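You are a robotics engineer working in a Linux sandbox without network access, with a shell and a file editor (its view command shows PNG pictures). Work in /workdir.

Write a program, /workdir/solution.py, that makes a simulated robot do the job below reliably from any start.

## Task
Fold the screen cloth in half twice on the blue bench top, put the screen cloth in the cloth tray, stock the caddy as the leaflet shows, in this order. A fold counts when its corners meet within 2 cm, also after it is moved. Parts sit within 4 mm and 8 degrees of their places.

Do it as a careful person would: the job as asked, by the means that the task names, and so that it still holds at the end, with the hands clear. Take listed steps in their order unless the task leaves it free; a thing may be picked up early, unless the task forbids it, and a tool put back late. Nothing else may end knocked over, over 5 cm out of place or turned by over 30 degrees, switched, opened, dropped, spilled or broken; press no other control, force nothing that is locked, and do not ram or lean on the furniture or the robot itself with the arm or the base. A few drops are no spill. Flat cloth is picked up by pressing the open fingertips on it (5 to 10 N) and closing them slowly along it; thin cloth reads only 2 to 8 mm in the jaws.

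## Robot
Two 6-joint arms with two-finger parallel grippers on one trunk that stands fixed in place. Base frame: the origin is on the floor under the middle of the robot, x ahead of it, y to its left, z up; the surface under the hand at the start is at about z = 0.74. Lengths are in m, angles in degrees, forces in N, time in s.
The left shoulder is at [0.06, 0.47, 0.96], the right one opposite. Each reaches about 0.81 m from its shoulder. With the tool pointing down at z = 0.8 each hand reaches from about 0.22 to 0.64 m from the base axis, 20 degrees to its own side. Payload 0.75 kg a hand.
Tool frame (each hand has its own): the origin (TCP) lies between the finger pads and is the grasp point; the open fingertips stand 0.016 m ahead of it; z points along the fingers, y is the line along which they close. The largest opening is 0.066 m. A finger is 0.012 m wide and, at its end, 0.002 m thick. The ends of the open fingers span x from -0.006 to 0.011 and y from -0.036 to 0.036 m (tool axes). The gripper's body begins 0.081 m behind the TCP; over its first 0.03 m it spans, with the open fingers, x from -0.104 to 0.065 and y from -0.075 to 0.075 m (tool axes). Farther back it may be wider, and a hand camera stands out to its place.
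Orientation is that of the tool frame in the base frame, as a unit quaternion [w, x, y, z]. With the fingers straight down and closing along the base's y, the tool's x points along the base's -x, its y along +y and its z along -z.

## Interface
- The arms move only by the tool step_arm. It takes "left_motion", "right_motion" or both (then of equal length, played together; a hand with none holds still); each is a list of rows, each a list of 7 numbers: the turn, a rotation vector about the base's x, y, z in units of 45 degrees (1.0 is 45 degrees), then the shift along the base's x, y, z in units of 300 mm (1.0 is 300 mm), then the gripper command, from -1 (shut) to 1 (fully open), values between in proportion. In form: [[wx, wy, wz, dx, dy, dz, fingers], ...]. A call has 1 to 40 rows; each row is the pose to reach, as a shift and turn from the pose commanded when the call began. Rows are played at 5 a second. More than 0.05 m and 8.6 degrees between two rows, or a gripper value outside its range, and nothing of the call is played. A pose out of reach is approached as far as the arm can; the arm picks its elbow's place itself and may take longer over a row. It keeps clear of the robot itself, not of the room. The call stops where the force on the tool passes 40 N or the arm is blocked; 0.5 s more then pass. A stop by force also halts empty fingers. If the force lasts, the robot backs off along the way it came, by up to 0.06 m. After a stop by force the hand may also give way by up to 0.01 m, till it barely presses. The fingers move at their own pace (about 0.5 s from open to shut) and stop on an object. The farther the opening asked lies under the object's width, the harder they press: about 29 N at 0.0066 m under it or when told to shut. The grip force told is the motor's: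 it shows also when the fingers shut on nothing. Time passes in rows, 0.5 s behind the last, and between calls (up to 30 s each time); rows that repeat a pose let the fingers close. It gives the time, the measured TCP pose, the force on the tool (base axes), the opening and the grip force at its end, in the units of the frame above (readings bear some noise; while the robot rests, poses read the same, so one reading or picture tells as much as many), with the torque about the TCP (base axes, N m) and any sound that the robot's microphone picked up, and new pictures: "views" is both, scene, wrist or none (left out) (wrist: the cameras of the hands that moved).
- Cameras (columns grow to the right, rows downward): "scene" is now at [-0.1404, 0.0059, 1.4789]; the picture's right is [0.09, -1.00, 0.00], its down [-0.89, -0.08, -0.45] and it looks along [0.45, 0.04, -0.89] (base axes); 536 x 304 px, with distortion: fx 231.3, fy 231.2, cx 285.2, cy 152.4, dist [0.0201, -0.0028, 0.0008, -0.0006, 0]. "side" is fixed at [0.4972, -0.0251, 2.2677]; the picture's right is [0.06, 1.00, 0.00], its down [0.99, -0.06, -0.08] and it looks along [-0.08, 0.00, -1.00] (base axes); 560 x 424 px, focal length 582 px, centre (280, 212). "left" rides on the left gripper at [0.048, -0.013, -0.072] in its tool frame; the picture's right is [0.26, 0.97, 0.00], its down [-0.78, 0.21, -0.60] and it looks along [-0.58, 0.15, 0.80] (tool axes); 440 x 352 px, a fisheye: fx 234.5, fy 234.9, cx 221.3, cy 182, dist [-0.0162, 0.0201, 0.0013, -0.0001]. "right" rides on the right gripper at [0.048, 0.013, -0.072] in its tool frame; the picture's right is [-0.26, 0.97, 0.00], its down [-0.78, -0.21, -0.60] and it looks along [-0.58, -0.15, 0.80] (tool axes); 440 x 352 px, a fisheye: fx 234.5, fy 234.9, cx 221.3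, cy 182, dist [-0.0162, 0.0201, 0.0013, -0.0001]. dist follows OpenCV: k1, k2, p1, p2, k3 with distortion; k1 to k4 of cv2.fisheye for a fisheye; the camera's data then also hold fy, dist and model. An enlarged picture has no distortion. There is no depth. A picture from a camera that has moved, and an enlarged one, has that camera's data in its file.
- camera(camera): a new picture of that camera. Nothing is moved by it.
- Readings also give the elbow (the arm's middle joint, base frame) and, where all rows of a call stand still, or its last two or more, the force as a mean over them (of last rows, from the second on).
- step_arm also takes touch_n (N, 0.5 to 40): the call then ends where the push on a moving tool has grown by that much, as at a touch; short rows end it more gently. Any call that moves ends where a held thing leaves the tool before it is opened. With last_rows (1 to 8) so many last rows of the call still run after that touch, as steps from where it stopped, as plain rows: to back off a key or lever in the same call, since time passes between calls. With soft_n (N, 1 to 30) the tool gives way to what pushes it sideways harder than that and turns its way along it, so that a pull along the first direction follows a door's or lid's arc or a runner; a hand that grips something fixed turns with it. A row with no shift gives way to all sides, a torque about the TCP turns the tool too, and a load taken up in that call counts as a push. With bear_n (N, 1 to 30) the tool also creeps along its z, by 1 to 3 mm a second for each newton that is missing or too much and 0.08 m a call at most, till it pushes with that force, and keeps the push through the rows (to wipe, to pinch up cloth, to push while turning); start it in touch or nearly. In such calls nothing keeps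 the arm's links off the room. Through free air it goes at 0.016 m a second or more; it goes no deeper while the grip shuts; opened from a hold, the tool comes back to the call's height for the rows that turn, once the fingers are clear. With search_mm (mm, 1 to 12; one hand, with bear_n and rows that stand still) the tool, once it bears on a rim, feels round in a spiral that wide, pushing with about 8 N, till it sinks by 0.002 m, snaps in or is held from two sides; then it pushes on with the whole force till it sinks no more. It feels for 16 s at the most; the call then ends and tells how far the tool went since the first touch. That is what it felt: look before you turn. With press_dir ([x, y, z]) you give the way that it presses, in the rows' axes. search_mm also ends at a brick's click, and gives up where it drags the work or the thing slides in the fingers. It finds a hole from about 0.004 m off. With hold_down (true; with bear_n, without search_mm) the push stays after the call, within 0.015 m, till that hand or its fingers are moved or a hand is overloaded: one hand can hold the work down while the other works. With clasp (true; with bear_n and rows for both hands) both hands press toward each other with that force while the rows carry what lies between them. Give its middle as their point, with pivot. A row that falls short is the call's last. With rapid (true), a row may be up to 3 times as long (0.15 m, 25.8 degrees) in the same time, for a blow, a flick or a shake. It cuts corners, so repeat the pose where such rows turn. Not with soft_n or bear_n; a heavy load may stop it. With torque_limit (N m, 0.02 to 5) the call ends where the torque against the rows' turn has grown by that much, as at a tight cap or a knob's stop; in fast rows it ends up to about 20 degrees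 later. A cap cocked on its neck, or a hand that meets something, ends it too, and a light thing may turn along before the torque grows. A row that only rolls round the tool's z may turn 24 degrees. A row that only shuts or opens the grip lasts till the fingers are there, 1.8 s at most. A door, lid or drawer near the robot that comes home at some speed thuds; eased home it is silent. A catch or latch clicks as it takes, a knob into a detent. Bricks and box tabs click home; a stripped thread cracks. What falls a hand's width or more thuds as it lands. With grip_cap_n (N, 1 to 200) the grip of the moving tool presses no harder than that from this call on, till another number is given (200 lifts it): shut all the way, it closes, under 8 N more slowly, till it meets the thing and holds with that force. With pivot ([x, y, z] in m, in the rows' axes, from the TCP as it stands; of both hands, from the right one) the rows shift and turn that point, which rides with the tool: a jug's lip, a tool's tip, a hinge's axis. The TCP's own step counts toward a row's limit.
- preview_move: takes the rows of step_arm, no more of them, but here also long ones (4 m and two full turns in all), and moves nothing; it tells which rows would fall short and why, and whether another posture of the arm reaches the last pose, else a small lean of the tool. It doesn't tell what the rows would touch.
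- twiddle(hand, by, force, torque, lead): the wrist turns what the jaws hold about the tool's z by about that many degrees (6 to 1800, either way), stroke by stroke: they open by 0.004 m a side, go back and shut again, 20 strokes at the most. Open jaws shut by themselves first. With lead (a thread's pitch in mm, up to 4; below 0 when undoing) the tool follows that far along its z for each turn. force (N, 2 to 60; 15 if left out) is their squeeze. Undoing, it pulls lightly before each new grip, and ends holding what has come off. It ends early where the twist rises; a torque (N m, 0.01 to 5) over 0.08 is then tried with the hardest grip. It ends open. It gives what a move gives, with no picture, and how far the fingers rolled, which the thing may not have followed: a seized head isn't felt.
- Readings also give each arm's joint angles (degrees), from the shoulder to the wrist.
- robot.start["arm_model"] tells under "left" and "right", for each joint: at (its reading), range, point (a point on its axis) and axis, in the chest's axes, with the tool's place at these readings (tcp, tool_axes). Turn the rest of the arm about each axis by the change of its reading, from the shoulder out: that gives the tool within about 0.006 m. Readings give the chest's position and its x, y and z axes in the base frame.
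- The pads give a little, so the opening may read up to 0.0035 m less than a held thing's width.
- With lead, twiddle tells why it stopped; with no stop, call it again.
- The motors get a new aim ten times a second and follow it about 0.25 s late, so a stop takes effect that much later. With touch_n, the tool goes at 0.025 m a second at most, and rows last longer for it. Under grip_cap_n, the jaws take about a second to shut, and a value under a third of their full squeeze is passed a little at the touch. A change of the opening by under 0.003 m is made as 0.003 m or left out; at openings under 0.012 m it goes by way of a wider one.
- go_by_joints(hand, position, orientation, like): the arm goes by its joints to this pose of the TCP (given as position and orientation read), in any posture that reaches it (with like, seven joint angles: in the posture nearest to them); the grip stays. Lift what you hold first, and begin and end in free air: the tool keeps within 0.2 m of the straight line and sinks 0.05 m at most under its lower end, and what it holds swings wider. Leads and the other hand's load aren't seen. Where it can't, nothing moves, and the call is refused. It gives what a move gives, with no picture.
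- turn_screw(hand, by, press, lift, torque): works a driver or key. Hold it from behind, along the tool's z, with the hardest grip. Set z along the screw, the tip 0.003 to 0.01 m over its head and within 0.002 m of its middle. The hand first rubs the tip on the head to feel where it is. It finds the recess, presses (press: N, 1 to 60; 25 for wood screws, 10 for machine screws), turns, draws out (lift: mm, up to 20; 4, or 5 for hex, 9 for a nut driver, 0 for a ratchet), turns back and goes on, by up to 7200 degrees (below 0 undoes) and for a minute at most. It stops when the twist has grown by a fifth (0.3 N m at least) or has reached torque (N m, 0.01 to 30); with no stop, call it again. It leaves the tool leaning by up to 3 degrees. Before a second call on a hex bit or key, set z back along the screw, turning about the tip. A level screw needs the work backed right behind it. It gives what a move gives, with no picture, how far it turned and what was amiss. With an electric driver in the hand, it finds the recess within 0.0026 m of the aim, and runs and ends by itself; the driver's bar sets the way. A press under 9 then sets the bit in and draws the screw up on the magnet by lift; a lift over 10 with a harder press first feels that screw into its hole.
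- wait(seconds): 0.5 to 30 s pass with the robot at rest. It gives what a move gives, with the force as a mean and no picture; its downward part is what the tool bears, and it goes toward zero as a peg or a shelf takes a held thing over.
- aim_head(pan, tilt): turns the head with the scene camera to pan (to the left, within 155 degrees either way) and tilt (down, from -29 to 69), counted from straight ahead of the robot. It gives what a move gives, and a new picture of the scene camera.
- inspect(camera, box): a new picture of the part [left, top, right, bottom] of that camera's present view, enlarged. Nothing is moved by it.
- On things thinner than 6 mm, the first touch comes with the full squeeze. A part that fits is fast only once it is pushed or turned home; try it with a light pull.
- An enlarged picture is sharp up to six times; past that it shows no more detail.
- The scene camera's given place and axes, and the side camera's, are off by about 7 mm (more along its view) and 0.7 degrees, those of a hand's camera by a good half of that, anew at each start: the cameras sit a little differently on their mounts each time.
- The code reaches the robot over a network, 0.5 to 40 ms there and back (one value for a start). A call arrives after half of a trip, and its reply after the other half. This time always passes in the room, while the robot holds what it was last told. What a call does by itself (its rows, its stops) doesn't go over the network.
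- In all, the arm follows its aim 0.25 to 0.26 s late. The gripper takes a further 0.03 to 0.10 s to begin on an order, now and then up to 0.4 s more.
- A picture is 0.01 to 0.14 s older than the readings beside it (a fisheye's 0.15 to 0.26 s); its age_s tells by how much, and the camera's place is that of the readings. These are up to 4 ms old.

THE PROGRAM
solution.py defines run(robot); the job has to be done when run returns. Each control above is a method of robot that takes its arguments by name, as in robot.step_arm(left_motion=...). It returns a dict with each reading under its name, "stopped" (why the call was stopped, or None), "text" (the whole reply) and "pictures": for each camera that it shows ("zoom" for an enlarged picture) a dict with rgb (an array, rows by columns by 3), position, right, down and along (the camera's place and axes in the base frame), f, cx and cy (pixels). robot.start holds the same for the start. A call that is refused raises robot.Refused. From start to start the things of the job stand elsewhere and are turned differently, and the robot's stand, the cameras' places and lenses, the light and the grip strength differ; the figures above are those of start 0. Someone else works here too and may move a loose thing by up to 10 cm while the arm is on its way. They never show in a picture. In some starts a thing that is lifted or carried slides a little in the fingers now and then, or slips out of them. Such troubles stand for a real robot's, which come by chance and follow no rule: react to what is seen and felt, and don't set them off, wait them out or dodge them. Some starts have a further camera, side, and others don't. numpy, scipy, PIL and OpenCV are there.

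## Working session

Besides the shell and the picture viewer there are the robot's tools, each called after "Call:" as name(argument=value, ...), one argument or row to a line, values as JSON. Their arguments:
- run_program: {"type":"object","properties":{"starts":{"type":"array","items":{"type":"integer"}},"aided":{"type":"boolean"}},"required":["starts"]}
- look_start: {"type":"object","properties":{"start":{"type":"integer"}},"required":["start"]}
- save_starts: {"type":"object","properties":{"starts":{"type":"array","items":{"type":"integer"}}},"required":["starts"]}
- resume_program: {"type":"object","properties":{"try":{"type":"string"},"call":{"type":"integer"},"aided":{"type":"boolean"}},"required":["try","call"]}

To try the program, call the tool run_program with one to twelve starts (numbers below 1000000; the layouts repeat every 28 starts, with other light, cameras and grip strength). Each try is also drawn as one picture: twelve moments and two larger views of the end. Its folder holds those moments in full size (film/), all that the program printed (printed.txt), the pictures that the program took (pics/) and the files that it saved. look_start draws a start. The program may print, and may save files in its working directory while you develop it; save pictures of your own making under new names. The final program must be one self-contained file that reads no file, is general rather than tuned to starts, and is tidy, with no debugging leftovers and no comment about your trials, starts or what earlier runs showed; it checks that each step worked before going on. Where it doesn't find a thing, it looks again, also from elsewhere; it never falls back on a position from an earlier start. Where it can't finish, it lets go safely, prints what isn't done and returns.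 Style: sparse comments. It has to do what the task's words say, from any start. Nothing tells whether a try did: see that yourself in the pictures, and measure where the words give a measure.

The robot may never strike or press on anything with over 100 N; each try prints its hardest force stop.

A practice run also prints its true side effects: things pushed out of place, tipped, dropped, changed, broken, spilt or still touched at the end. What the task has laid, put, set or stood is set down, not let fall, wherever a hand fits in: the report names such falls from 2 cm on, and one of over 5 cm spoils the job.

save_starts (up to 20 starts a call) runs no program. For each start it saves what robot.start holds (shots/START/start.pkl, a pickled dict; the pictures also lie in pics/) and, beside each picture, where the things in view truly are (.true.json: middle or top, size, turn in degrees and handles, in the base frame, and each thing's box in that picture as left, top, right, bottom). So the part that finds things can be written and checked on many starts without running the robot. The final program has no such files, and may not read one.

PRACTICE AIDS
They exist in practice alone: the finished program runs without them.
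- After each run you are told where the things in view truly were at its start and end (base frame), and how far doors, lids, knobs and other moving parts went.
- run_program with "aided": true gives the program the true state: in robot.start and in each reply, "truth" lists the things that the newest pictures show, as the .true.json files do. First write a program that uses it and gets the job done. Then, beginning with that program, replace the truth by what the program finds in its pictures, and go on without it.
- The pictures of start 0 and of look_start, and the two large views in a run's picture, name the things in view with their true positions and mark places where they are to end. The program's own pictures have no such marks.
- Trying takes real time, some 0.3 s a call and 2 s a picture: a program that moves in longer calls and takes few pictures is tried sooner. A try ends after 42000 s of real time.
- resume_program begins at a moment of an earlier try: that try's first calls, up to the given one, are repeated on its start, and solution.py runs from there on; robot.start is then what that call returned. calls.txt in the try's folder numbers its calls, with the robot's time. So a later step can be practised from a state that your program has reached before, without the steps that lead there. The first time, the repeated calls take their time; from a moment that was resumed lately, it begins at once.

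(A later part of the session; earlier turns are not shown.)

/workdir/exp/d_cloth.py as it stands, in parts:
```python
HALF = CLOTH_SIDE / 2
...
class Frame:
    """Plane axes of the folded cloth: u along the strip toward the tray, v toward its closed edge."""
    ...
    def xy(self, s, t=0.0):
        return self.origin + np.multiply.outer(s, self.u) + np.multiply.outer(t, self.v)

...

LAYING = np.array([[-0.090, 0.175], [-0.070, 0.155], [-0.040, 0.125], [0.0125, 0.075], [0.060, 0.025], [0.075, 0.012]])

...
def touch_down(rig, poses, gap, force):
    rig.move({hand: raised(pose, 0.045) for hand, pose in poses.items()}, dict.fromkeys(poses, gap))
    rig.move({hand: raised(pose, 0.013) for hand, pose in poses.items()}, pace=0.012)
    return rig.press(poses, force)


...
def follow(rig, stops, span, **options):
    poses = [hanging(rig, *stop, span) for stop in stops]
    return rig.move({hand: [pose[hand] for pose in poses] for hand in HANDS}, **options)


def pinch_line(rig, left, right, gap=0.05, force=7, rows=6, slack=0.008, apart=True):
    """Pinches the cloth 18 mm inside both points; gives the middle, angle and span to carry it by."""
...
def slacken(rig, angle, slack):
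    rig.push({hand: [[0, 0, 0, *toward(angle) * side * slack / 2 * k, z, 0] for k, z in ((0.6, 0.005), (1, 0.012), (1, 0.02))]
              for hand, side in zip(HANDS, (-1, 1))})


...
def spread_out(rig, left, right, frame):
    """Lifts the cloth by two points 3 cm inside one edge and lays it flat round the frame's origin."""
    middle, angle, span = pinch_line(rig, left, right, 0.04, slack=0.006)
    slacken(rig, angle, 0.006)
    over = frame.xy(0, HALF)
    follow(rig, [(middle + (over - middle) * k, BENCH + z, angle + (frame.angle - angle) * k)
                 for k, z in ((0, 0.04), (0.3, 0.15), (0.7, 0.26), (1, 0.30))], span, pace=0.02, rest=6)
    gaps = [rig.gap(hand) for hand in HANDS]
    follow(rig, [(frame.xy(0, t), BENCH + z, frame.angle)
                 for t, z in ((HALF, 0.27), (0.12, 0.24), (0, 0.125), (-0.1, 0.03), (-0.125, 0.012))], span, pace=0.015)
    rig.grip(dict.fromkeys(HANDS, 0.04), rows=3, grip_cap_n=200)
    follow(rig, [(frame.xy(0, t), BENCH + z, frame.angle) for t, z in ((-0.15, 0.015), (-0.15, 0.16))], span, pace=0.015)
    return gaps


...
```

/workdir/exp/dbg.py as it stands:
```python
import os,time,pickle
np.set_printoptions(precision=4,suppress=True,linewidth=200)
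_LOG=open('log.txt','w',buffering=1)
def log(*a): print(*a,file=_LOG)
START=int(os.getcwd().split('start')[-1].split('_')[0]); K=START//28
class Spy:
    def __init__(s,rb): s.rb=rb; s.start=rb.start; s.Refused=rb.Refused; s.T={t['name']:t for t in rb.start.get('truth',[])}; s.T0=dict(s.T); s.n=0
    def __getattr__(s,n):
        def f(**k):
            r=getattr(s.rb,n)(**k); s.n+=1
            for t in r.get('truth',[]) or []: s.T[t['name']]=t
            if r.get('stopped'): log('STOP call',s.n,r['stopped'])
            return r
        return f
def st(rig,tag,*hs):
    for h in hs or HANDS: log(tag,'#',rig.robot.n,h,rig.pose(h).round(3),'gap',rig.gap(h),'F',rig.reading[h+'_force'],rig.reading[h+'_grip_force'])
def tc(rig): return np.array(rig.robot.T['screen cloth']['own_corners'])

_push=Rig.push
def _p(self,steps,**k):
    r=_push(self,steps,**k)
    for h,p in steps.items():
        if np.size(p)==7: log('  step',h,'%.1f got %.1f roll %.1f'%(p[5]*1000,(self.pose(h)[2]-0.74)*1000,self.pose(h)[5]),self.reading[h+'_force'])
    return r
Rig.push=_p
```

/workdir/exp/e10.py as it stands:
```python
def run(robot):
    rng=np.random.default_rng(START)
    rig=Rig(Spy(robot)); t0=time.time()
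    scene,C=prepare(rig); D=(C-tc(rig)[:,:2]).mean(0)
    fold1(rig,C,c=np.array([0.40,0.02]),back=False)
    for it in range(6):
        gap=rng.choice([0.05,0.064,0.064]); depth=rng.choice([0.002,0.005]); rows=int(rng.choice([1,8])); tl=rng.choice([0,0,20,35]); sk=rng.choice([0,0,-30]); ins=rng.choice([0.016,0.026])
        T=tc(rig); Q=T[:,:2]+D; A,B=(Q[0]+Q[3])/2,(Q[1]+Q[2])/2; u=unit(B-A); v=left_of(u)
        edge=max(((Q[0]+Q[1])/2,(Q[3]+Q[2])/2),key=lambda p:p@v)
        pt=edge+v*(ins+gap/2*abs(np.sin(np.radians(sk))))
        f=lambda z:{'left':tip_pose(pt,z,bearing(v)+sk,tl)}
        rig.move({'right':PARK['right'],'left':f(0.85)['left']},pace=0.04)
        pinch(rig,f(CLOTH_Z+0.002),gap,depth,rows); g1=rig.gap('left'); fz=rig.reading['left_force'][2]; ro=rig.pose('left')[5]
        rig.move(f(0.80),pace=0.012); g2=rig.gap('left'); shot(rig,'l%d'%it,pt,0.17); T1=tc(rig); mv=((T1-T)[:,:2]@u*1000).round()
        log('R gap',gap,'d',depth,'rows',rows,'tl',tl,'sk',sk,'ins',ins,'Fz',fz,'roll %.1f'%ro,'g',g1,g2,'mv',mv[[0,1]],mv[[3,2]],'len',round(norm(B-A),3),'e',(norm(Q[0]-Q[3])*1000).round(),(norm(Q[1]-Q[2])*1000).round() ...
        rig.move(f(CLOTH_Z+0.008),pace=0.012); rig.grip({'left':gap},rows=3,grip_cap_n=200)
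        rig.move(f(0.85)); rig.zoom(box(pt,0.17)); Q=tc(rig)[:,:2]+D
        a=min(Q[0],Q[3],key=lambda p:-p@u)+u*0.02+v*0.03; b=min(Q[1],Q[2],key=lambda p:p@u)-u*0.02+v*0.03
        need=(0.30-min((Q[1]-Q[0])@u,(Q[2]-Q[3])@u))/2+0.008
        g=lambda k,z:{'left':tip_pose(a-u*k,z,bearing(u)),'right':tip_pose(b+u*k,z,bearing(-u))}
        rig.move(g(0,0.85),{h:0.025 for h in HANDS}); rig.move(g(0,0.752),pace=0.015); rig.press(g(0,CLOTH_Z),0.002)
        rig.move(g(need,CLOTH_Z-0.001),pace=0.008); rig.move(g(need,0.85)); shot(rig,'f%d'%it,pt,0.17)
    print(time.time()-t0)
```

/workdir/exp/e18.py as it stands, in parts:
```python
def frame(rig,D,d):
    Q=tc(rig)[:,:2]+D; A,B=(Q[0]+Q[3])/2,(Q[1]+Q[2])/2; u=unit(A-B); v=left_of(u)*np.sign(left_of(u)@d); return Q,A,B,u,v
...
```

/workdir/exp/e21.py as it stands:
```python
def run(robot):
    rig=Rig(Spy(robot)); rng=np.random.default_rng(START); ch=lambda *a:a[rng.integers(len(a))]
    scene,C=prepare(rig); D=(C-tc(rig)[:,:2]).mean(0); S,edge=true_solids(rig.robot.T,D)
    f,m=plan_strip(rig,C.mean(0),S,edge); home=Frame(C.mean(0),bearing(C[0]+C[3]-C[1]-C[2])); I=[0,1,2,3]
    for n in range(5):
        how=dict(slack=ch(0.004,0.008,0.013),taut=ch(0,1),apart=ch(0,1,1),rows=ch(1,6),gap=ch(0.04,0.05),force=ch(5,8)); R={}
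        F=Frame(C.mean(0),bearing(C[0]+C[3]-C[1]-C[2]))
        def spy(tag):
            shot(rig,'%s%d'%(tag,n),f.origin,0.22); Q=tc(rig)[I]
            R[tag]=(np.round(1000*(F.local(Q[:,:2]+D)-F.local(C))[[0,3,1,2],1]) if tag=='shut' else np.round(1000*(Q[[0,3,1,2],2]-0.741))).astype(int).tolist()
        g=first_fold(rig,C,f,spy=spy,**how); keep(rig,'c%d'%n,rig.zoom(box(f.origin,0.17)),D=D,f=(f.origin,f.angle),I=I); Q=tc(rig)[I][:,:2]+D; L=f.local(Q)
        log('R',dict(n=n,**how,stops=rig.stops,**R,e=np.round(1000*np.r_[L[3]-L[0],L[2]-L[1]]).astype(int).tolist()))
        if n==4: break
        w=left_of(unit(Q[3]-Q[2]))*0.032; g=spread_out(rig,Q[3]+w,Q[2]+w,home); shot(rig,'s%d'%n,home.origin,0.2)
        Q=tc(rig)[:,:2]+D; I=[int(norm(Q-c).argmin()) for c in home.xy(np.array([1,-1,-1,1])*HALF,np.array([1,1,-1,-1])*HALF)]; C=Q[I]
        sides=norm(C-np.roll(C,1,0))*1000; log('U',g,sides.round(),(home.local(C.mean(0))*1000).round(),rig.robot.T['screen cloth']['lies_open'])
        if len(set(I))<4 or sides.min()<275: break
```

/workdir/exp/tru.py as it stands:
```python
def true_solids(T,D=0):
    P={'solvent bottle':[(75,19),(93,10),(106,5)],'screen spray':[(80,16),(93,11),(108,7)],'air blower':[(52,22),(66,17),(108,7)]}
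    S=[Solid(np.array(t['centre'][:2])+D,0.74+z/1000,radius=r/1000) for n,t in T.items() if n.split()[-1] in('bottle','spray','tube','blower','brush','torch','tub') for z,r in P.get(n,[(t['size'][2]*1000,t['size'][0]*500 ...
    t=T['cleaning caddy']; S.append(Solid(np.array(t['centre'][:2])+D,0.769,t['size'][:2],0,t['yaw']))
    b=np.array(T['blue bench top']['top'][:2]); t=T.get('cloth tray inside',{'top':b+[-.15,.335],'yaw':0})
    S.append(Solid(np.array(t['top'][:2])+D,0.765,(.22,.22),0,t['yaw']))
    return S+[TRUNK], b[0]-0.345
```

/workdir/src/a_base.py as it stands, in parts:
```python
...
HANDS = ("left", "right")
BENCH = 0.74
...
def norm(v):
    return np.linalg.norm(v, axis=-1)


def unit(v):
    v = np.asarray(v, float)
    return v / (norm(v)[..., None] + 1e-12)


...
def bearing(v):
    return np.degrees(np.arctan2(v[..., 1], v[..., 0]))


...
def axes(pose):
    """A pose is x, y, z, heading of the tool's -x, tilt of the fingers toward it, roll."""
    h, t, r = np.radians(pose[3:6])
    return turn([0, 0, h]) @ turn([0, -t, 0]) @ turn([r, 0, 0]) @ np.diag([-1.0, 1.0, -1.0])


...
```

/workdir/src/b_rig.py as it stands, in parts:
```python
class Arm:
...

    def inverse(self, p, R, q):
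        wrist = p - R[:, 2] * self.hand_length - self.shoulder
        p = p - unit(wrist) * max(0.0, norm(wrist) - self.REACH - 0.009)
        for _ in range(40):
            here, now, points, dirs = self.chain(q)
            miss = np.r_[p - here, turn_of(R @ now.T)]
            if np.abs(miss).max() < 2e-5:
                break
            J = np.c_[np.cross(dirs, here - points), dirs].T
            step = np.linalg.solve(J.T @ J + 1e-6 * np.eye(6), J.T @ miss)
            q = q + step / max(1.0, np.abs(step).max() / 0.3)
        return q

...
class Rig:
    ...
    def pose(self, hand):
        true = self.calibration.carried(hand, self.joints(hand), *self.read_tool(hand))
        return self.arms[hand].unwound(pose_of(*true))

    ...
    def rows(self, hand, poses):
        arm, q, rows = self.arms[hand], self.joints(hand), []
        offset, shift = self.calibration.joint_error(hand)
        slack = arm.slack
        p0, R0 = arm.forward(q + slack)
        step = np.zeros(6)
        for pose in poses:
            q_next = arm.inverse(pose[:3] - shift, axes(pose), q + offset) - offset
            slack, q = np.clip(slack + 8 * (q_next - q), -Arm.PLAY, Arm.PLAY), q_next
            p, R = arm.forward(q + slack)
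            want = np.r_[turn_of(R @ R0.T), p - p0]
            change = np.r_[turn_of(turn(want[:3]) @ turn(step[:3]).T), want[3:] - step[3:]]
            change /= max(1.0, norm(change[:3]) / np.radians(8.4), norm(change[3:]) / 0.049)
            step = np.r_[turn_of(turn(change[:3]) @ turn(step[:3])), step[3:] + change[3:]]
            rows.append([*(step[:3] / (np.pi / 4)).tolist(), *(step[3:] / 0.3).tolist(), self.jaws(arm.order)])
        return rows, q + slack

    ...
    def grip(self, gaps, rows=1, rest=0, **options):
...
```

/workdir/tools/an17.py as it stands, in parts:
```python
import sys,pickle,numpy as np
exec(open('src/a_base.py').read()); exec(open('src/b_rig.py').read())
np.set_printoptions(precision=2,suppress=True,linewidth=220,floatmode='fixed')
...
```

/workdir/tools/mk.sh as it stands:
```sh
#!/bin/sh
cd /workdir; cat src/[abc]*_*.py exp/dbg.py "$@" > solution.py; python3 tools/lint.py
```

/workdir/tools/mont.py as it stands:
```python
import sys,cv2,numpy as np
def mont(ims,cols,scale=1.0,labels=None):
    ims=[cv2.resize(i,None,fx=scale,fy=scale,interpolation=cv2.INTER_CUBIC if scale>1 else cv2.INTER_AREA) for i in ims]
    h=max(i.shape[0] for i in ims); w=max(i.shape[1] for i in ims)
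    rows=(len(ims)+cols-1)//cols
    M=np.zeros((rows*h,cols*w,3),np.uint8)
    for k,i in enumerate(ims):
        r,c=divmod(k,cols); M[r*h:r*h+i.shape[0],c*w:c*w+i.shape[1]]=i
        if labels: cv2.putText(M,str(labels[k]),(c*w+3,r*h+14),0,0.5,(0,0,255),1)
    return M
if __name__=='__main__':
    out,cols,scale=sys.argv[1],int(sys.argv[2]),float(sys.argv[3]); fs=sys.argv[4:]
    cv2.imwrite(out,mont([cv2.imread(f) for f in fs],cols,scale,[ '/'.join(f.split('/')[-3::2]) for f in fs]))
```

Call:
run_program(
  starts=[29,31,37,54,55,47,38,43],
  aided=true,
)

```text
start 29: the program ran to its end; ended at 91 s after 44 calls; force stops 0; side effects: cs cloth is still touched; picture: runs/026_start29/film.png
truly, at the start (base frame, m): screen cloth middle [0.454, 0.068, 0.741], its own corners [[0.282, 0.191, 0.741], [0.33, -0.103, 0.741], [0.624, -0.05, 0.742], [0.576, 0.234, 0.741]], 100% lying open; blue bench top top [0.585, 0.025, 0.74], turned -90.0 degrees; cloth tray inside top [0.435, 0.36, 0.744], turned -90.0 degrees; cleaning caddy middle [0.59, -0.249, 0.754], turned -90.0 degrees; solvent bottle middle [0.393, -0.485, 0.793], turned -72.0 degrees; screen spray middle [0.276, -0.143, 0.794], turned -8.0 degrees; finger cot tube middle [0.443, -0.179, 0.775], turned 6.0 degrees; air blower middle [0.414, -0.249, 0.794], turned -133.0 degrees; swab tube middle [0.472, -0.348, 0.783], turned 159.0 degrees; lens brush middle [0.32, -0.318, 0.78], turned 58.0 degrees; inspection torch middle [0.305, -0.407, 0.782], turned 4.0 degrees; sticker tub middle [0.323, -0.252, 0.769], turned -159.0 degrees; cloth tray middle [0.435, 0.36, 0.752], turned -90.0 degrees; leaflet middle [0.777, -0.223, 0.873], turned -90.0 degrees
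truly, at the end (base frame, m): screen cloth middle [0.515, 0.062, 0.754], its own corners [[0.399, 0.154, 0.741], [0.557, 0.006, 0.741], [0.555, -0.029, 0.741], [0.532, 0.165, 0.741]], 33% lying open; blue bench top top [0.585, 0.025, 0.74], turned -90.0 degrees; cloth tray inside top [0.435, 0.36, 0.744], turned -90.0 degrees; cleaning caddy middle [0.59, -0.249, 0.754], turned -90.0 degrees; solvent bottle middle [0.393, -0.485, 0.793], turned -72.0 degrees; screen spray middle [0.276, -0.143, 0.794], turned -8.0 degrees; finger cot tube middle [0.443, -0.179, 0.775], turned 6.0 degrees; air blower middle [0.414, -0.249, 0.794], turned -133.0 degrees; swab tube middle [0.472, -0.348, 0.783], turned 159.0 degrees; lens brush middle [0.32, -0.318, 0.78], turned 58.0 degrees; inspection torch middle [0.305, -0.407, 0.782], turned 4.0 degrees; sticker tub middle [0.323, -0.252, 0.769], turned -159.0 degrees; cloth tray middle [0.435, 0.36, 0.752], turned -90.0 degrees; leaflet middle [0.777, -0.223, 0.873], turned -90.0 degrees; pack of surface wipes middle [0.855, 0.225, 0.766], turned -93.0 degrees

start 31: the program ran to its end; ended at 79 s after 39 calls; force stops 0; side effects: cs cloth is still touched; picture: runs/026_start31/film.png
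truly, at the start (base frame, m): screen cloth middle [0.457, 0.018, 0.741], its own corners [[0.303, 0.163, 0.741], [0.311, -0.135, 0.741], [0.61, -0.122, 0.742], [0.6, 0.167, 0.741]], 100% lying open; blue bench top top [0.585, -0.025, 0.74], turned -90.0 degrees; cloth tray inside top [0.435, 0.31, 0.744], turned -90.0 degrees; cleaning caddy middle [0.546, -0.325, 0.754], turned -91.0 degrees; solvent bottle middle [0.39, -0.497, 0.793], turned -140.0 degrees; screen spray middle [0.364, -0.224, 0.794], turned -172.0 degrees; finger cot tube middle [0.261, -0.328, 0.775], turned -76.0 degrees; air blower middle [0.297, -0.207, 0.794], turned 120.0 degrees; swab tube middle [0.43, -0.283, 0.783], turned -7.0 degrees; lens brush middle [0.446, -0.42, 0.78], turned -14.0 degrees; inspection torch middle [0.323, -0.293, 0.782], turned -31.0 degrees; sticker tub middle [0.348, -0.408, 0.769], turned 25.0 degrees; cloth tray middle [0.435, 0.31, 0.752], turned -90.0 degrees
truly, at the end (base frame, m): screen cloth middle [0.47, 0.022, 0.744], its own corners [[0.326, 0.172, 0.741], [0.326, -0.125, 0.741], [0.594, -0.117, 0.741], [0.581, 0.165, 0.741]], 88% lying open; blue bench top top [0.585, -0.025, 0.74], turned -90.0 degrees; cloth tray inside top [0.435, 0.31, 0.744], turned -90.0 degrees; cleaning caddy middle [0.546, -0.325, 0.754], turned -91.0 degrees; solvent bottle middle [0.39, -0.497, 0.793], turned -140.0 degrees; screen spray middle [0.364, -0.224, 0.794], turned -172.0 degrees; finger cot tube middle [0.261, -0.328, 0.775], turned -76.0 degrees; air blower middle [0.297, -0.207, 0.794], turned 120.0 degrees; swab tube middle [0.43, -0.283, 0.783], turned -7.0 degrees; lens brush middle [0.446, -0.42, 0.78], turned -14.0 degrees; inspection torch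 middle [0.323, -0.293, 0.782], turned -31.0 degrees; sticker tub middle [0.348, -0.408, 0.769], turned 25.0 degrees; cloth tray middle [0.435, 0.31, 0.752], turned -90.0 degrees; leaflet middle [0.792, -0.257, 0.873], turned -87.0 degrees; pack of surface wipes middle [0.855, 0.175, 0.766], turned -93.0 degrees; box of nitrile gloves middle [0.845, 0.445, 0.773], turned -88.0 degrees

start 37: the program ran to its end; ended at 80 s after 39 calls; force stops 0; side effects: cs cloth is still touched; picture: runs/026_start37/film.png
truly, at the start (base frame, m): screen cloth middle [0.484, 0.059, 0.741], its own corners [[0.342, 0.216, 0.741], [0.327, -0.082, 0.741], [0.625, -0.092, 0.742], [0.638, 0.196, 0.741]], 100% lying open; blue bench top top [0.585, 0.025, 0.74], turned -90.0 degrees; cloth tray inside top [0.435, 0.36, 0.744], turned -90.0 degrees; cleaning caddy middle [0.507, -0.409, 0.754], turned -89.0 degrees; solvent bottle middle [0.352, -0.357, 0.793], turned -1.0 degrees; screen spray middle [0.339, -0.222, 0.794], turned 50.0 degrees; finger cot tube middle [0.291, -0.343, 0.775], turned -10.0 degrees; air blower middle [0.602, -0.226, 0.794], turned 103.0 degrees; swab tube middle [0.274, -0.485, 0.783], turned -42.0 degrees; lens brush middle [0.284, -0.113, 0.78], turned 97.0 degrees; inspection torch middle [0.351, -0.512, 0.782], turned 6.0 degrees; sticker tub middle [0.36, -0.142, 0.769], turned -89.0 degrees; leaflet middle [0.771, -0.227, 0.873], turned -97.0 degrees
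truly, at the end (base frame, m): screen cloth middle [0.492, 0.062, 0.743], its own corners [[0.354, 0.214, 0.741], [0.347, -0.081, 0.741], [0.606, -0.085, 0.741], [0.595, 0.19, 0.741]], 88% lying open; blue bench top top [0.585, 0.025, 0.74], turned -90.0 degrees; cloth tray inside top [0.435, 0.36, 0.744], turned -90.0 degrees; cleaning caddy middle [0.507, -0.409, 0.754], turned -89.0 degrees; solvent bottle middle [0.352, -0.357, 0.793], turned -1.0 degrees; screen spray middle [0.339, -0.222, 0.794], turned 50.0 degrees; finger cot tube middle [0.291, -0.343, 0.775], turned -10.0 degrees; air blower middle [0.602, -0.226, 0.794], turned 103.0 degrees; swab tube middle [0.274, -0.485, 0.783], turned -42.0 degrees; lens brush middle [0.284, -0.113, 0.78], turned 97.0 degrees; inspection torch middle [0.351, -0.512, 0.782], turned 6.0 degrees; sticker tub middle [0.36, -0.142, 0.769], turned -89.0 degrees; leaflet middle [0.771, -0.227, 0.873], turned -97.0 degrees; pack of surface wipes middle [0.855, 0.225, 0.766], turned -93.0 degrees; cloth tray middle [0.435, 0.36, 0.752], turned -90.0 degrees; box of nitrile gloves middle [0.845, 0.495, 0.773], turned -88.0 degrees

start 54: the program ran to its end; ended at 77 s after 40 calls; force stops 0; side effects: cs cloth is still touched; picture: runs/026_start54/film.png
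truly, at the start (base frame, m): screen cloth middle [0.482, 0.06, 0.741], its own corners [[0.323, 0.198, 0.741], [0.343, -0.098, 0.741], [0.64, -0.073, 0.742], [0.619, 0.214, 0.741]], 100% lying open; blue bench top top [0.635, 0.025, 0.74], turned -90.0 degrees; cloth tray inside top [0.485, 0.36, 0.744], turned -90.0 degrees; cleaning caddy middle [0.604, -0.38, 0.754], turned 75.0 degrees; solvent bottle middle [0.412, -0.305, 0.793], turned 83.0 degrees; screen spray middle [0.472, -0.381, 0.794], turned 127.0 degrees; finger cot tube middle [0.458, -0.194, 0.775], turned 31.0 degrees; air blower middle [0.422, -0.475, 0.794], turned -167.0 degrees; swab tube middle [0.301, -0.421, 0.783], turned -62.0 degrees; lens brush middle [0.645, -0.109, 0.78], turned 153.0 degrees; inspection torch middle [0.476, -0.254, 0.782], turned -149.0 degrees; sticker tub middle [0.372, -0.154, 0.769], turned 71.0 degrees; cloth tray middle [0.485, 0.36, 0.752], turned -90.0 degrees
truly, at the end (base frame, m): screen cloth middle [0.49, 0.072, 0.744], its own corners [[0.345, 0.215, 0.741], [0.367, -0.078, 0.741], [0.594, -0.077, 0.741], [0.555, 0.215, 0.742]], 80% lying open; blue bench top top [0.635, 0.025, 0.74], turned -90.0 degrees; cloth tray inside top [0.485, 0.36, 0.744], turned -90.0 degrees; cleaning caddy middle [0.604, -0.38, 0.754], turned 75.0 degrees; solvent bottle middle [0.412, -0.305, 0.793], turned 83.0 degrees; screen spray middle [0.472, -0.381, 0.794], turned 127.0 degrees; finger cot tube middle [0.458, -0.194, 0.775], turned 31.0 degrees; air blower middle [0.422, -0.475, 0.794], turned -167.0 degrees; swab tube middle [0.301, -0.421, 0.783], turned -62.0 degrees; lens brush middle [0.645, -0.109, 0.78], turned 153.0 degrees; inspection torch middle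 [0.476, -0.254, 0.782], turned -149.0 degrees; sticker tub middle [0.372, -0.154, 0.769], turned 71.0 degrees; cloth tray middle [0.485, 0.36, 0.752], turned -90.0 degrees; leaflet middle [0.85, -0.25, 0.873], turned -88.0 degrees; pack of surface wipes middle [0.905, 0.225, 0.766], turned -93.0 degrees; box of nitrile gloves middle [0.895, 0.495, 0.773], turned -88.0 degrees

start 55: the program ran to its end; ended at 82 s after 38 calls; force stops 0; side effects: cs cloth is still touched; picture: runs/026_start55/film.png
truly, at the start (base frame, m): screen cloth middle [0.394, 0.067, 0.741], its own corners [[0.219, 0.186, 0.741], [0.274, -0.107, 0.741], [0.567, -0.047, 0.742], [0.512, 0.236, 0.741]], 100% lying open; blue bench top top [0.535, 0.025, 0.74], turned -90.0 degrees; cloth tray inside top [0.385, 0.36, 0.744], turned -90.0 degrees; cleaning caddy middle [0.486, -0.272, 0.754], turned -84.0 degrees; solvent bottle middle [0.353, -0.366, 0.793], turned -72.0 degrees; screen spray middle [0.224, -0.494, 0.794], turned -83.0 degrees; finger cot tube middle [0.303, -0.444, 0.775], turned 75.0 degrees; air blower middle [0.4, -0.517, 0.794], turned 96.0 degrees; swab tube middle [0.355, -0.255, 0.783], turned -151.0 degrees; lens brush middle [0.351, -0.315, 0.78], turned 90.0 degrees; inspection torch middle [0.328, -0.171, 0.782], turned 86.0 degrees; sticker tub middle [0.22, -0.246, 0.769], turned -54.0 degrees; leaflet middle [0.713, -0.184, 0.873], turned -84.0 degrees; cloth tray middle [0.385, 0.36, 0.752], turned -90.0 degrees
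truly, at the end (base frame, m): screen cloth middle [0.411, 0.08, 0.742], its own corners [[0.251, 0.207, 0.741], [0.292, -0.086, 0.741], [0.544, -0.046, 0.743], [0.524, 0.224, 0.741]], 88% lying open; blue bench top top [0.535, 0.025, 0.74], turned -90.0 degrees; cloth tray inside top [0.385, 0.36, 0.744], turned -90.0 degrees; cleaning caddy middle [0.486, -0.272, 0.754], turned -84.0 degrees; solvent bottle middle [0.353, -0.366, 0.793], turned -72.0 degrees; screen spray middle [0.224, -0.494, 0.794], turned -83.0 degrees; finger cot tube middle [0.303, -0.444, 0.775], turned 75.0 degrees; air blower middle [0.4, -0.517, 0.794], turned 96.0 degrees; swab tube middle [0.355, -0.255, 0.783], turned -151.0 degrees; lens brush middle [0.351, -0.315, 0.78], turned 90.0 degrees; inspection torch middle [0.328, -0.171, 0.782], turned 86.0 degrees; sticker tub middle [0.22, -0.246, 0.769], turned -54.0 degrees; cloth tray middle [0.385, 0.36, 0.752], turned -90.0 degrees; leaflet middle [0.713, -0.184, 0.873], turned -84.0 degrees; pack of surface wipes middle [0.805, 0.225, 0.766], turned -93.0 degrees; box of nitrile gloves middle [0.795, 0.495, 0.773], turned -88.0 degrees

start 47: the program ran to its end; ended at 89 s after 39 calls; force stops 0; side effects: cs cloth is still touched; picture: runs/026_start47/film.png
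truly, at the start (base frame, m): screen cloth middle [0.407, 0.12, 0.741], its own corners [[0.243, 0.253, 0.741], [0.273, -0.043, 0.741], [0.57, -0.008, 0.742], [0.539, 0.279, 0.741]], 100% lying open; blue bench top top [0.585, 0.075, 0.74], turned -90.0 degrees; cloth tray inside top [0.435, 0.41, 0.744], turned -90.0 degrees; cleaning caddy middle [0.554, -0.308, 0.754], turned -65.0 degrees; solvent bottle middle [0.398, -0.307, 0.793], turned 50.0 degrees; screen spray middle [0.264, -0.337, 0.794], turned -171.0 degrees; finger cot tube middle [0.329, -0.388, 0.775], turned 166.0 degrees; air blower middle [0.293, -0.264, 0.794], turned 148.0 degrees; swab tube middle [0.291, -0.1, 0.783], turned -156.0 degrees; lens brush middle [0.447, -0.135, 0.78], turned -152.0 degrees; inspection torch middle [0.368, -0.442, 0.782], turned 43.0 degrees; sticker tub middle [0.385, -0.114, 0.769], turned -142.0 degrees; cloth tray middle [0.435, 0.41, 0.752], turned -90.0 degrees
truly, at the end (base frame, m): screen cloth middle [0.413, 0.121, 0.744], its own corners [[0.253, 0.252, 0.741], [0.29, -0.04, 0.741], [0.542, -0.002, 0.741], [0.52, 0.275, 0.741]], 88% lying open; blue bench top top [0.585, 0.075, 0.74], turned -90.0 degrees; cloth tray inside top [0.435, 0.41, 0.744], turned -90.0 degrees; cleaning caddy middle [0.554, -0.308, 0.754], turned -65.0 degrees; solvent bottle middle [0.398, -0.307, 0.793], turned 50.0 degrees; screen spray middle [0.264, -0.337, 0.794], turned -171.0 degrees; finger cot tube middle [0.329, -0.388, 0.775], turned 166.0 degrees; air blower middle [0.293, -0.264, 0.794], turned 148.0 degrees; swab tube middle [0.291, -0.1, 0.783], turned -156.0 degrees; lens brush middle [0.447, -0.135, 0.78], turned -152.0 degrees; inspection torch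 middle [0.368, -0.442, 0.782], turned 43.0 degrees; sticker tub middle [0.385, -0.114, 0.769], turned -142.0 degrees; cloth tray middle [0.435, 0.41, 0.752], turned -90.0 degrees; leaflet middle [0.774, -0.225, 0.873], turned -90.0 degrees; pack of surface wipes middle [0.855, 0.275, 0.766], turned -93.0 degrees; box of nitrile gloves middle [0.845, 0.545, 0.773], turned -88.0 degrees

start 38: the program ran to its end; ended at 82 s after 39 calls; force stops 0; side effects: cs cloth is still touched; picture: runs/026_start38/film.png
truly, at the start (base frame, m): screen cloth middle [0.427, 0.119, 0.741], its own corners [[0.254, 0.241, 0.741], [0.304, -0.053, 0.741], [0.598, 0.002, 0.742], [0.547, 0.286, 0.741]], 100% lying open; blue bench top top [0.585, 0.075, 0.74], turned -90.0 degrees; cloth tray inside top [0.435, 0.41, 0.744], turned -90.0 degrees; cleaning caddy middle [0.546, -0.3, 0.754], turned 111.0 degrees; solvent bottle middle [0.306, -0.212, 0.793], turned 126.0 degrees; screen spray middle [0.442, -0.128, 0.794], turned 157.0 degrees; finger cot tube middle [0.386, -0.201, 0.775], turned 99.0 degrees; air blower middle [0.305, -0.397, 0.794], turned 1.0 degrees; swab tube middle [0.361, -0.3, 0.783], turned -80.0 degrees; lens brush middle [0.324, -0.114, 0.78], turned -101.0 degrees; inspection torch middle [0.319, -0.469, 0.782], turned -78.0 degrees; sticker tub middle [0.269, -0.044, 0.769], turned -130.0 degrees
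truly, at the end (base frame, m): screen cloth middle [0.442, 0.114, 0.743], its own corners [[0.283, 0.246, 0.741], [0.316, -0.05, 0.741], [0.547, -0.015, 0.741], [0.56, 0.271, 0.759]], 91% lying open; blue bench top top [0.585, 0.075, 0.74], turned -90.0 degrees; cloth tray inside top [0.435, 0.41, 0.744], turned -90.0 degrees; cleaning caddy middle [0.546, -0.3, 0.754], turned 111.0 degrees; solvent bottle middle [0.306, -0.212, 0.793], turned 126.0 degrees; screen spray middle [0.442, -0.128, 0.794], turned 157.0 degrees; finger cot tube middle [0.386, -0.201, 0.775], turned 99.0 degrees; air blower middle [0.305, -0.397, 0.794], turned 1.0 degrees; swab tube middle [0.361, -0.3, 0.783], turned -80.0 degrees; lens brush middle [0.324, -0.114, 0.78], turned -101.0 degrees; inspection torch middle [0.319, -0.469, 0.782], turned -78.0 degrees; sticker tub middle [0.269, -0.044, 0.769], turned -130.0 degrees; cloth tray middle [0.435, 0.41, 0.752], turned -90.0 degrees; leaflet middle [0.79, -0.144, 0.873], turned -86.0 degrees; pack of surface wipes middle [0.855, 0.275, 0.766], turned -93.0 degrees; box of nitrile gloves middle [0.845, 0.545, 0.773], turned -88.0 degrees

start 43: the program ran to its end; ended at 80 s after 39 calls; force stops 0; side effects: none; picture: runs/026_start43/film.png
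truly, at the start (base frame, m): screen cloth middle [0.467, 0.057, 0.741], its own corners [[0.309, 0.198, 0.741], [0.325, -0.099, 0.741], [0.623, -0.078, 0.742], [0.606, 0.21, 0.741]], 100% lying open; blue bench top top [0.585, 0.025, 0.74], turned -90.0 degrees; cloth tray inside top [0.435, 0.36, 0.744], turned -90.0 degrees; cleaning caddy middle [0.585, -0.282, 0.754], turned -89.0 degrees; solvent bottle middle [0.546, -0.467, 0.793], turned 120.0 degrees; screen spray middle [0.347, -0.14, 0.794], turned -118.0 degrees; finger cot tube middle [0.433, -0.196, 0.775], turned -109.0 degrees; air blower middle [0.339, -0.456, 0.794], turned -77.0 degrees; swab tube middle [0.383, -0.323, 0.783], turned 75.0 degrees; lens brush middle [0.282, -0.281, 0.78], turned -89.0 degrees; inspection torch middle [0.331, -0.317, 0.782], turned 164.0 degrees; sticker tub middle [0.282, -0.205, 0.769], turned 43.0 degrees
truly, at the end (base frame, m): screen cloth middle [0.473, 0.059, 0.744], its own corners [[0.324, 0.203, 0.741], [0.339, -0.094, 0.741], [0.58, -0.076, 0.741], [0.572, 0.206, 0.741]], 87% lying open; blue bench top top [0.585, 0.025, 0.74], turned -90.0 degrees; cloth tray inside top [0.435, 0.36, 0.744], turned -90.0 degrees; cleaning caddy middle [0.585, -0.282, 0.754], turned -89.0 degrees; solvent bottle middle [0.546, -0.467, 0.793], turned 120.0 degrees; screen spray middle [0.347, -0.14, 0.794], turned -118.0 degrees; finger cot tube middle [0.433, -0.196, 0.775], turned -109.0 degrees; air blower middle [0.339, -0.456, 0.794], turned -77.0 degrees; swab tube middle [0.383, -0.323, 0.783], turned 75.0 degrees; lens brush middle [0.282, -0.281, 0.78], turned -89.0 degrees; inspection torch middle [0.331, -0.317, 0.782], turned 164.0 degrees; sticker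 tub middle [0.282, -0.205, 0.769], turned 43.0 degrees; cloth tray middle [0.435, 0.36, 0.752], turned -90.0 degrees; leaflet middle [0.766, -0.265, 0.873], turned -90.0 degrees; pack of surface wipes middle [0.855, 0.225, 0.766], turned -93.0 degrees; box of nitrile gloves middle [0.845, 0.495, 0.773], turned -88.0 degrees
```

```bash
cd /workdir; for s in 29 31 37 54 55 47 38 43; do echo $s; grep -E '^(R|U) ' runs/026_start$s/log.txt | sed "s/'//g; s/  */ /g; s/, / /g; s/: /=/g" | cut -c1-170; done
```

```text
29
R {n=0 slack=0.013 taut=0 apart=1 rows=6 gap=0.04 force=8 stops=10 shut=[-19 -4 -16 20] hang=[0 0 54 62] e=[33 -248 -25 12]}
U [0.0023 0.0046] [133. 240. 0. 195.] [-12. -56.] 0.33
31
R {n=0 slack=0.008 taut=1 apart=1 rows=1 gap=0.05 force=8 stops=0 shut=[-13 19 -18 18] hang=[52 57 45 46] e=[-4 -3 -1 -7]}
U [0.0024 0.0024] [255. 297. 268. 282.] [ 5. -1.] 0.88
37
R {n=0 slack=0.004 taut=1 apart=1 rows=6 gap=0.04 force=5 stops=0 shut=[-27 25 -21 11] hang=[60 53 42 43] e=[-9 -23 -7 -2]}
U [0.0024 0.0025] [242. 295. 259. 275.] [-0. 7.] 0.88
54
R {n=0 slack=0.004 taut=0 apart=0 rows=6 gap=0.05 force=5 stops=0 shut=[-17 15 -17 18] hang=[66 36 50 53] e=[-15 -37 -14 -2]}
U [0.0023 0.0023] [210. 294. 227. 295.] [10. 15.] 0.8
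55
R {n=0 slack=0.013 taut=1 apart=1 rows=6 gap=0.04 force=5 stops=0 shut=[-23 30 -20 16] hang=[50 48 58 60] e=[-10 -16 -7 -4]}
U [0.0025 0.0025] [274. 296. 255. 271.] [ 6. -11.] 0.88
47
R {n=0 slack=0.004 taut=1 apart=1 rows=6 gap=0.04 force=5 stops=0 shut=[-18 16 -12 21] hang=[40 42 58 58] e=[1 -2 4 -23]}
U [0.0024 0.0024] [268. 294. 255. 278.] [1. 5.] 0.88
38
R {n=0 slack=0.004 taut=0 apart=0 rows=1 gap=0.04 force=8 stops=0 shut=[-15 19 -19 17] hang=[26 62 44 42] e=[11 22 10 -25]}
U [0.0023 0.0023] [278. 298. 234. 286.] [-6. 0.] 0.91
43
R {n=0 slack=0.008 taut=1 apart=1 rows=1 gap=0.05 force=5 stops=0 shut=[-17 16 -19 15] hang=[46 49 47 48] e=[-4 -3 -2 -2]}
U [0.0024 0.0024] [248. 297. 242. 282.] [ 3. 12.] 0.87
```

```bash
cd /workdir; python tools/mont.py v/m.png 4 0.7 $(for s in 31 37 54 38; do for t in shut0 hang0 c0 s0; do echo runs/026_start$s/s_$t.png; done; done)
```

```text
(no output)
```

View /workdir/v/m.png

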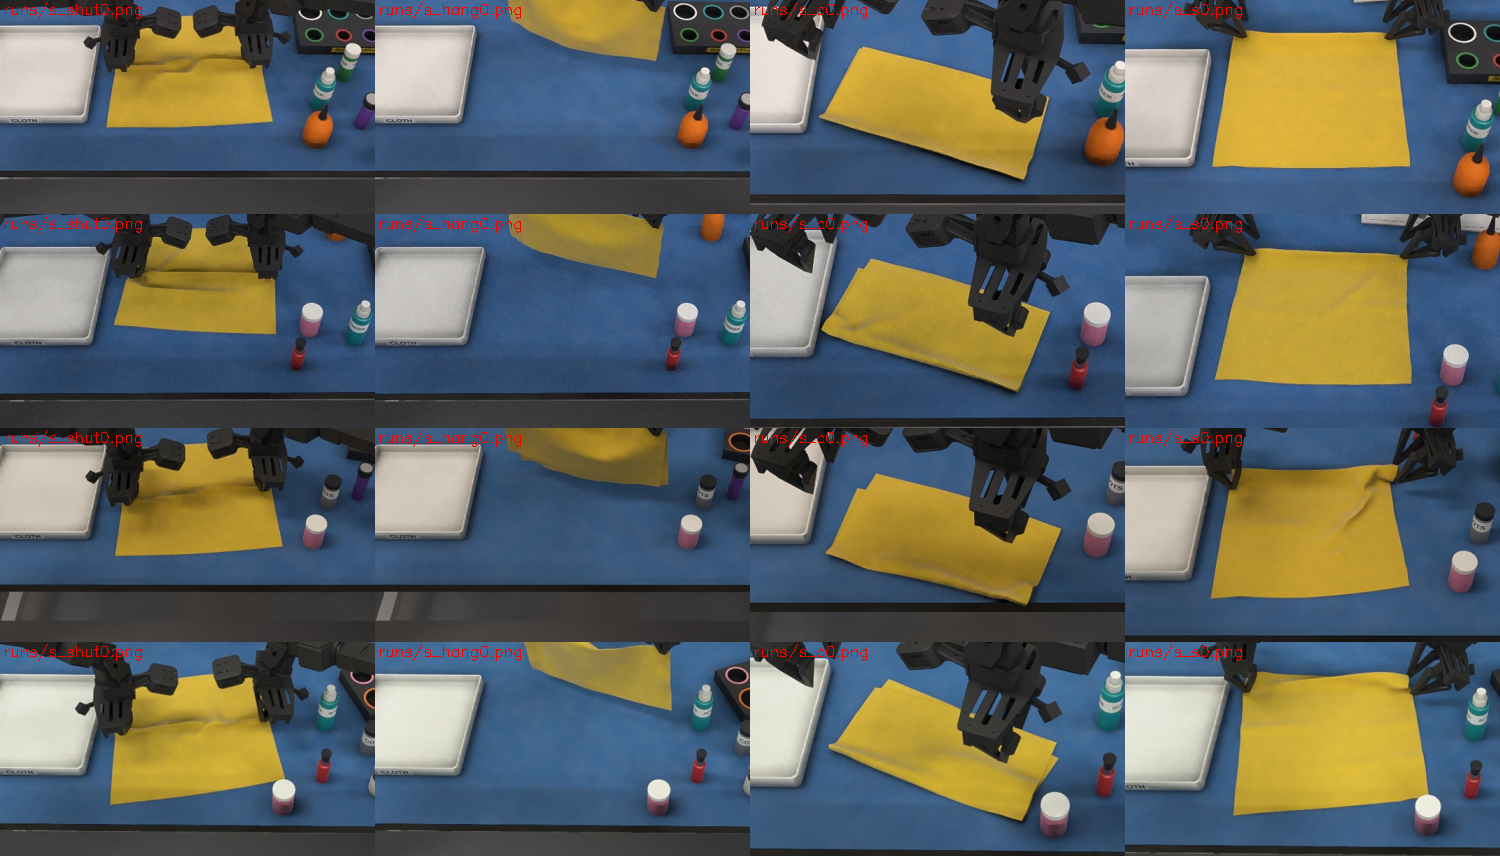

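```bash
cd /workdir; for s in 29 31 37 54 55 47 38 43; do echo $s $(grep STOP runs/026_start$s/log.txt | cut -c1-110); done; tail -4 runs/026_start31/calls.txt; ls runs/026_start31
```

```text
29 STOP call 15 stopped in row 3 (right hand): the held thing left the tool; the commanded pose is now the measur
31
37
54
55
47
38 STOP call 31 stopped in row 1 (left hand): the held thing left the tool; the commanded pose is now the measure
43
36 76.1 s step_arm
37 77.5 s step_arm
38 78.6 s step_arm
39 78.6 s inspect
calls.txt
film
film.png
keep.pkl
log.txt
pics
printed.txt
s_c0.png
s_hang0.png
s_s0.png
s_shut0.png
solution.py
```

```bash
cd /workdir; python - <<'E'
s=open('src/b_rig.py').read()
s=s.replace('''    def inverse(self, p, R, q):
        wrist = p - R[:, 2] * self.hand_length - self.shoulder
        p = p - unit(wrist) * max(0.0, norm(wrist) - self.REACH - 0.009)''','''    def inverse(self, p, R, q, reach=REACH + 0.012):
        wrist = p - R[:, 2] * self.hand_length - self.shoulder
        p = p - unit(wrist) * max(0.0, norm(wrist) - reach)''')
s=s.replace("arm.inverse(pose[:3] - shift, axes(pose), q + offset) - offset","arm.inverse(pose[:3] - shift, axes(pose), q + offset, Arm.REACH + 0.003) - offset")
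open('src/b_rig.py','w').write(s)
s=open('exp/dbg.py').read()
s=s.replace("            return r\n        return f","            elif n=='step_arm' and any(w in r['text'] for w in('short','reach','could not','limit')): log('SHORT call',s.n,r['text'][:400].replace('\\n',' '))\n            return r\n        return f")
open('exp/dbg.py','w').write(s)
s=open('exp/d_cloth.py').read()
s=s.replace("LAYING = np.array([[-0.090, 0.175], [-0.070, 0.155], [-0.040, 0.125], [0.0125, 0.075], [0.060, 0.025], [0.075, 0.012]])",
"LAYING = np.array([[-0.105, 0.175], [-0.100, 0.150], [-0.075, 0.125], [0.0, 0.065], [0.050, 0.028], [0.075, 0.014]])")
s=s.replace('''    rig.grip(dict.fromkeys(HANDS, 0.04), rows=3, grip_cap_n=200)
    follow(rig, [(frame.xy(0, t), BENCH + z, frame.angle) for t, z in ((-0.15, 0.015), (-0.15, 0.16))], span, pace=0.015)''',
'''    rig.grip(dict.fromkeys(HANDS, 0.03), rows=3, grip_cap_n=200)
    follow(rig, [(frame.xy(0, t), BENCH + z, frame.angle) for t, z in ((-0.145, 0.02), (-0.15, 0.06), (-0.08, 0.16))], span, pace=0.015)''')
s=s.replace("pinch_line(rig, left, right, 0.04, slack=0.006)\n    slacken(rig, angle, 0.006)","pinch_line(rig, left, right, 0.045, rows=1)\n    slacken(rig, angle, 0.008)")
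s=s.replace("((HALF, 0.27), (0.12, 0.24), (0, 0.125), (-0.1, 0.03), (-0.125, 0.012))","((HALF + 0.01, 0.27), (0.13, 0.24), (0, 0.125), (-0.095, 0.035), (-0.12, 0.014))")
open('exp/d_cloth.py','w').write(s)
s=open('exp/e21.py').read()
s=s.replace("home=Frame(C.mean(0),bearing(C[0]+C[3]-C[1]-C[2]))","home=Frame([edge+0.165,C.mean(0)[1]+0.008],90)")
s=s.replace("how=dict(slack=ch(0.004,0.008,0.013),taut=ch(0,1),apart=ch(0,1,1),rows=ch(1,6),gap=ch(0.04,0.05),force=ch(5,8))","how=dict(slack=ch(0.008,0.013),taut=ch(0,1),apart=ch(0,1),rows=ch(1,1,6),gap=ch(0.05,0.06),force=ch(5,8))")
s=s.replace("*0.032","*0.034").replace("range(5)","range(6)").replace("n==4","n==5").replace("sides.min()<275","sides.min()<270")
open('exp/e21.py','w').write(s)
E
tools/mk.sh exp/d_cloth.py exp/tru.py exp/com0.py exp/e21.py
cat > tools/ru.sh <<'E'
#!/bin/sh
for d in /workdir/runs/$1_*; do echo ${d##*start}; grep -E "^($2) " $d/log.txt | sed "s/'//g; s/  */ /g; s/, / /g; s/: /=/g; s/\.\([] ]\)/\1/g" | cut -c1-${3:-170}; done
E
chmod +x tools/ru.sh
```

```text
(no output)
```

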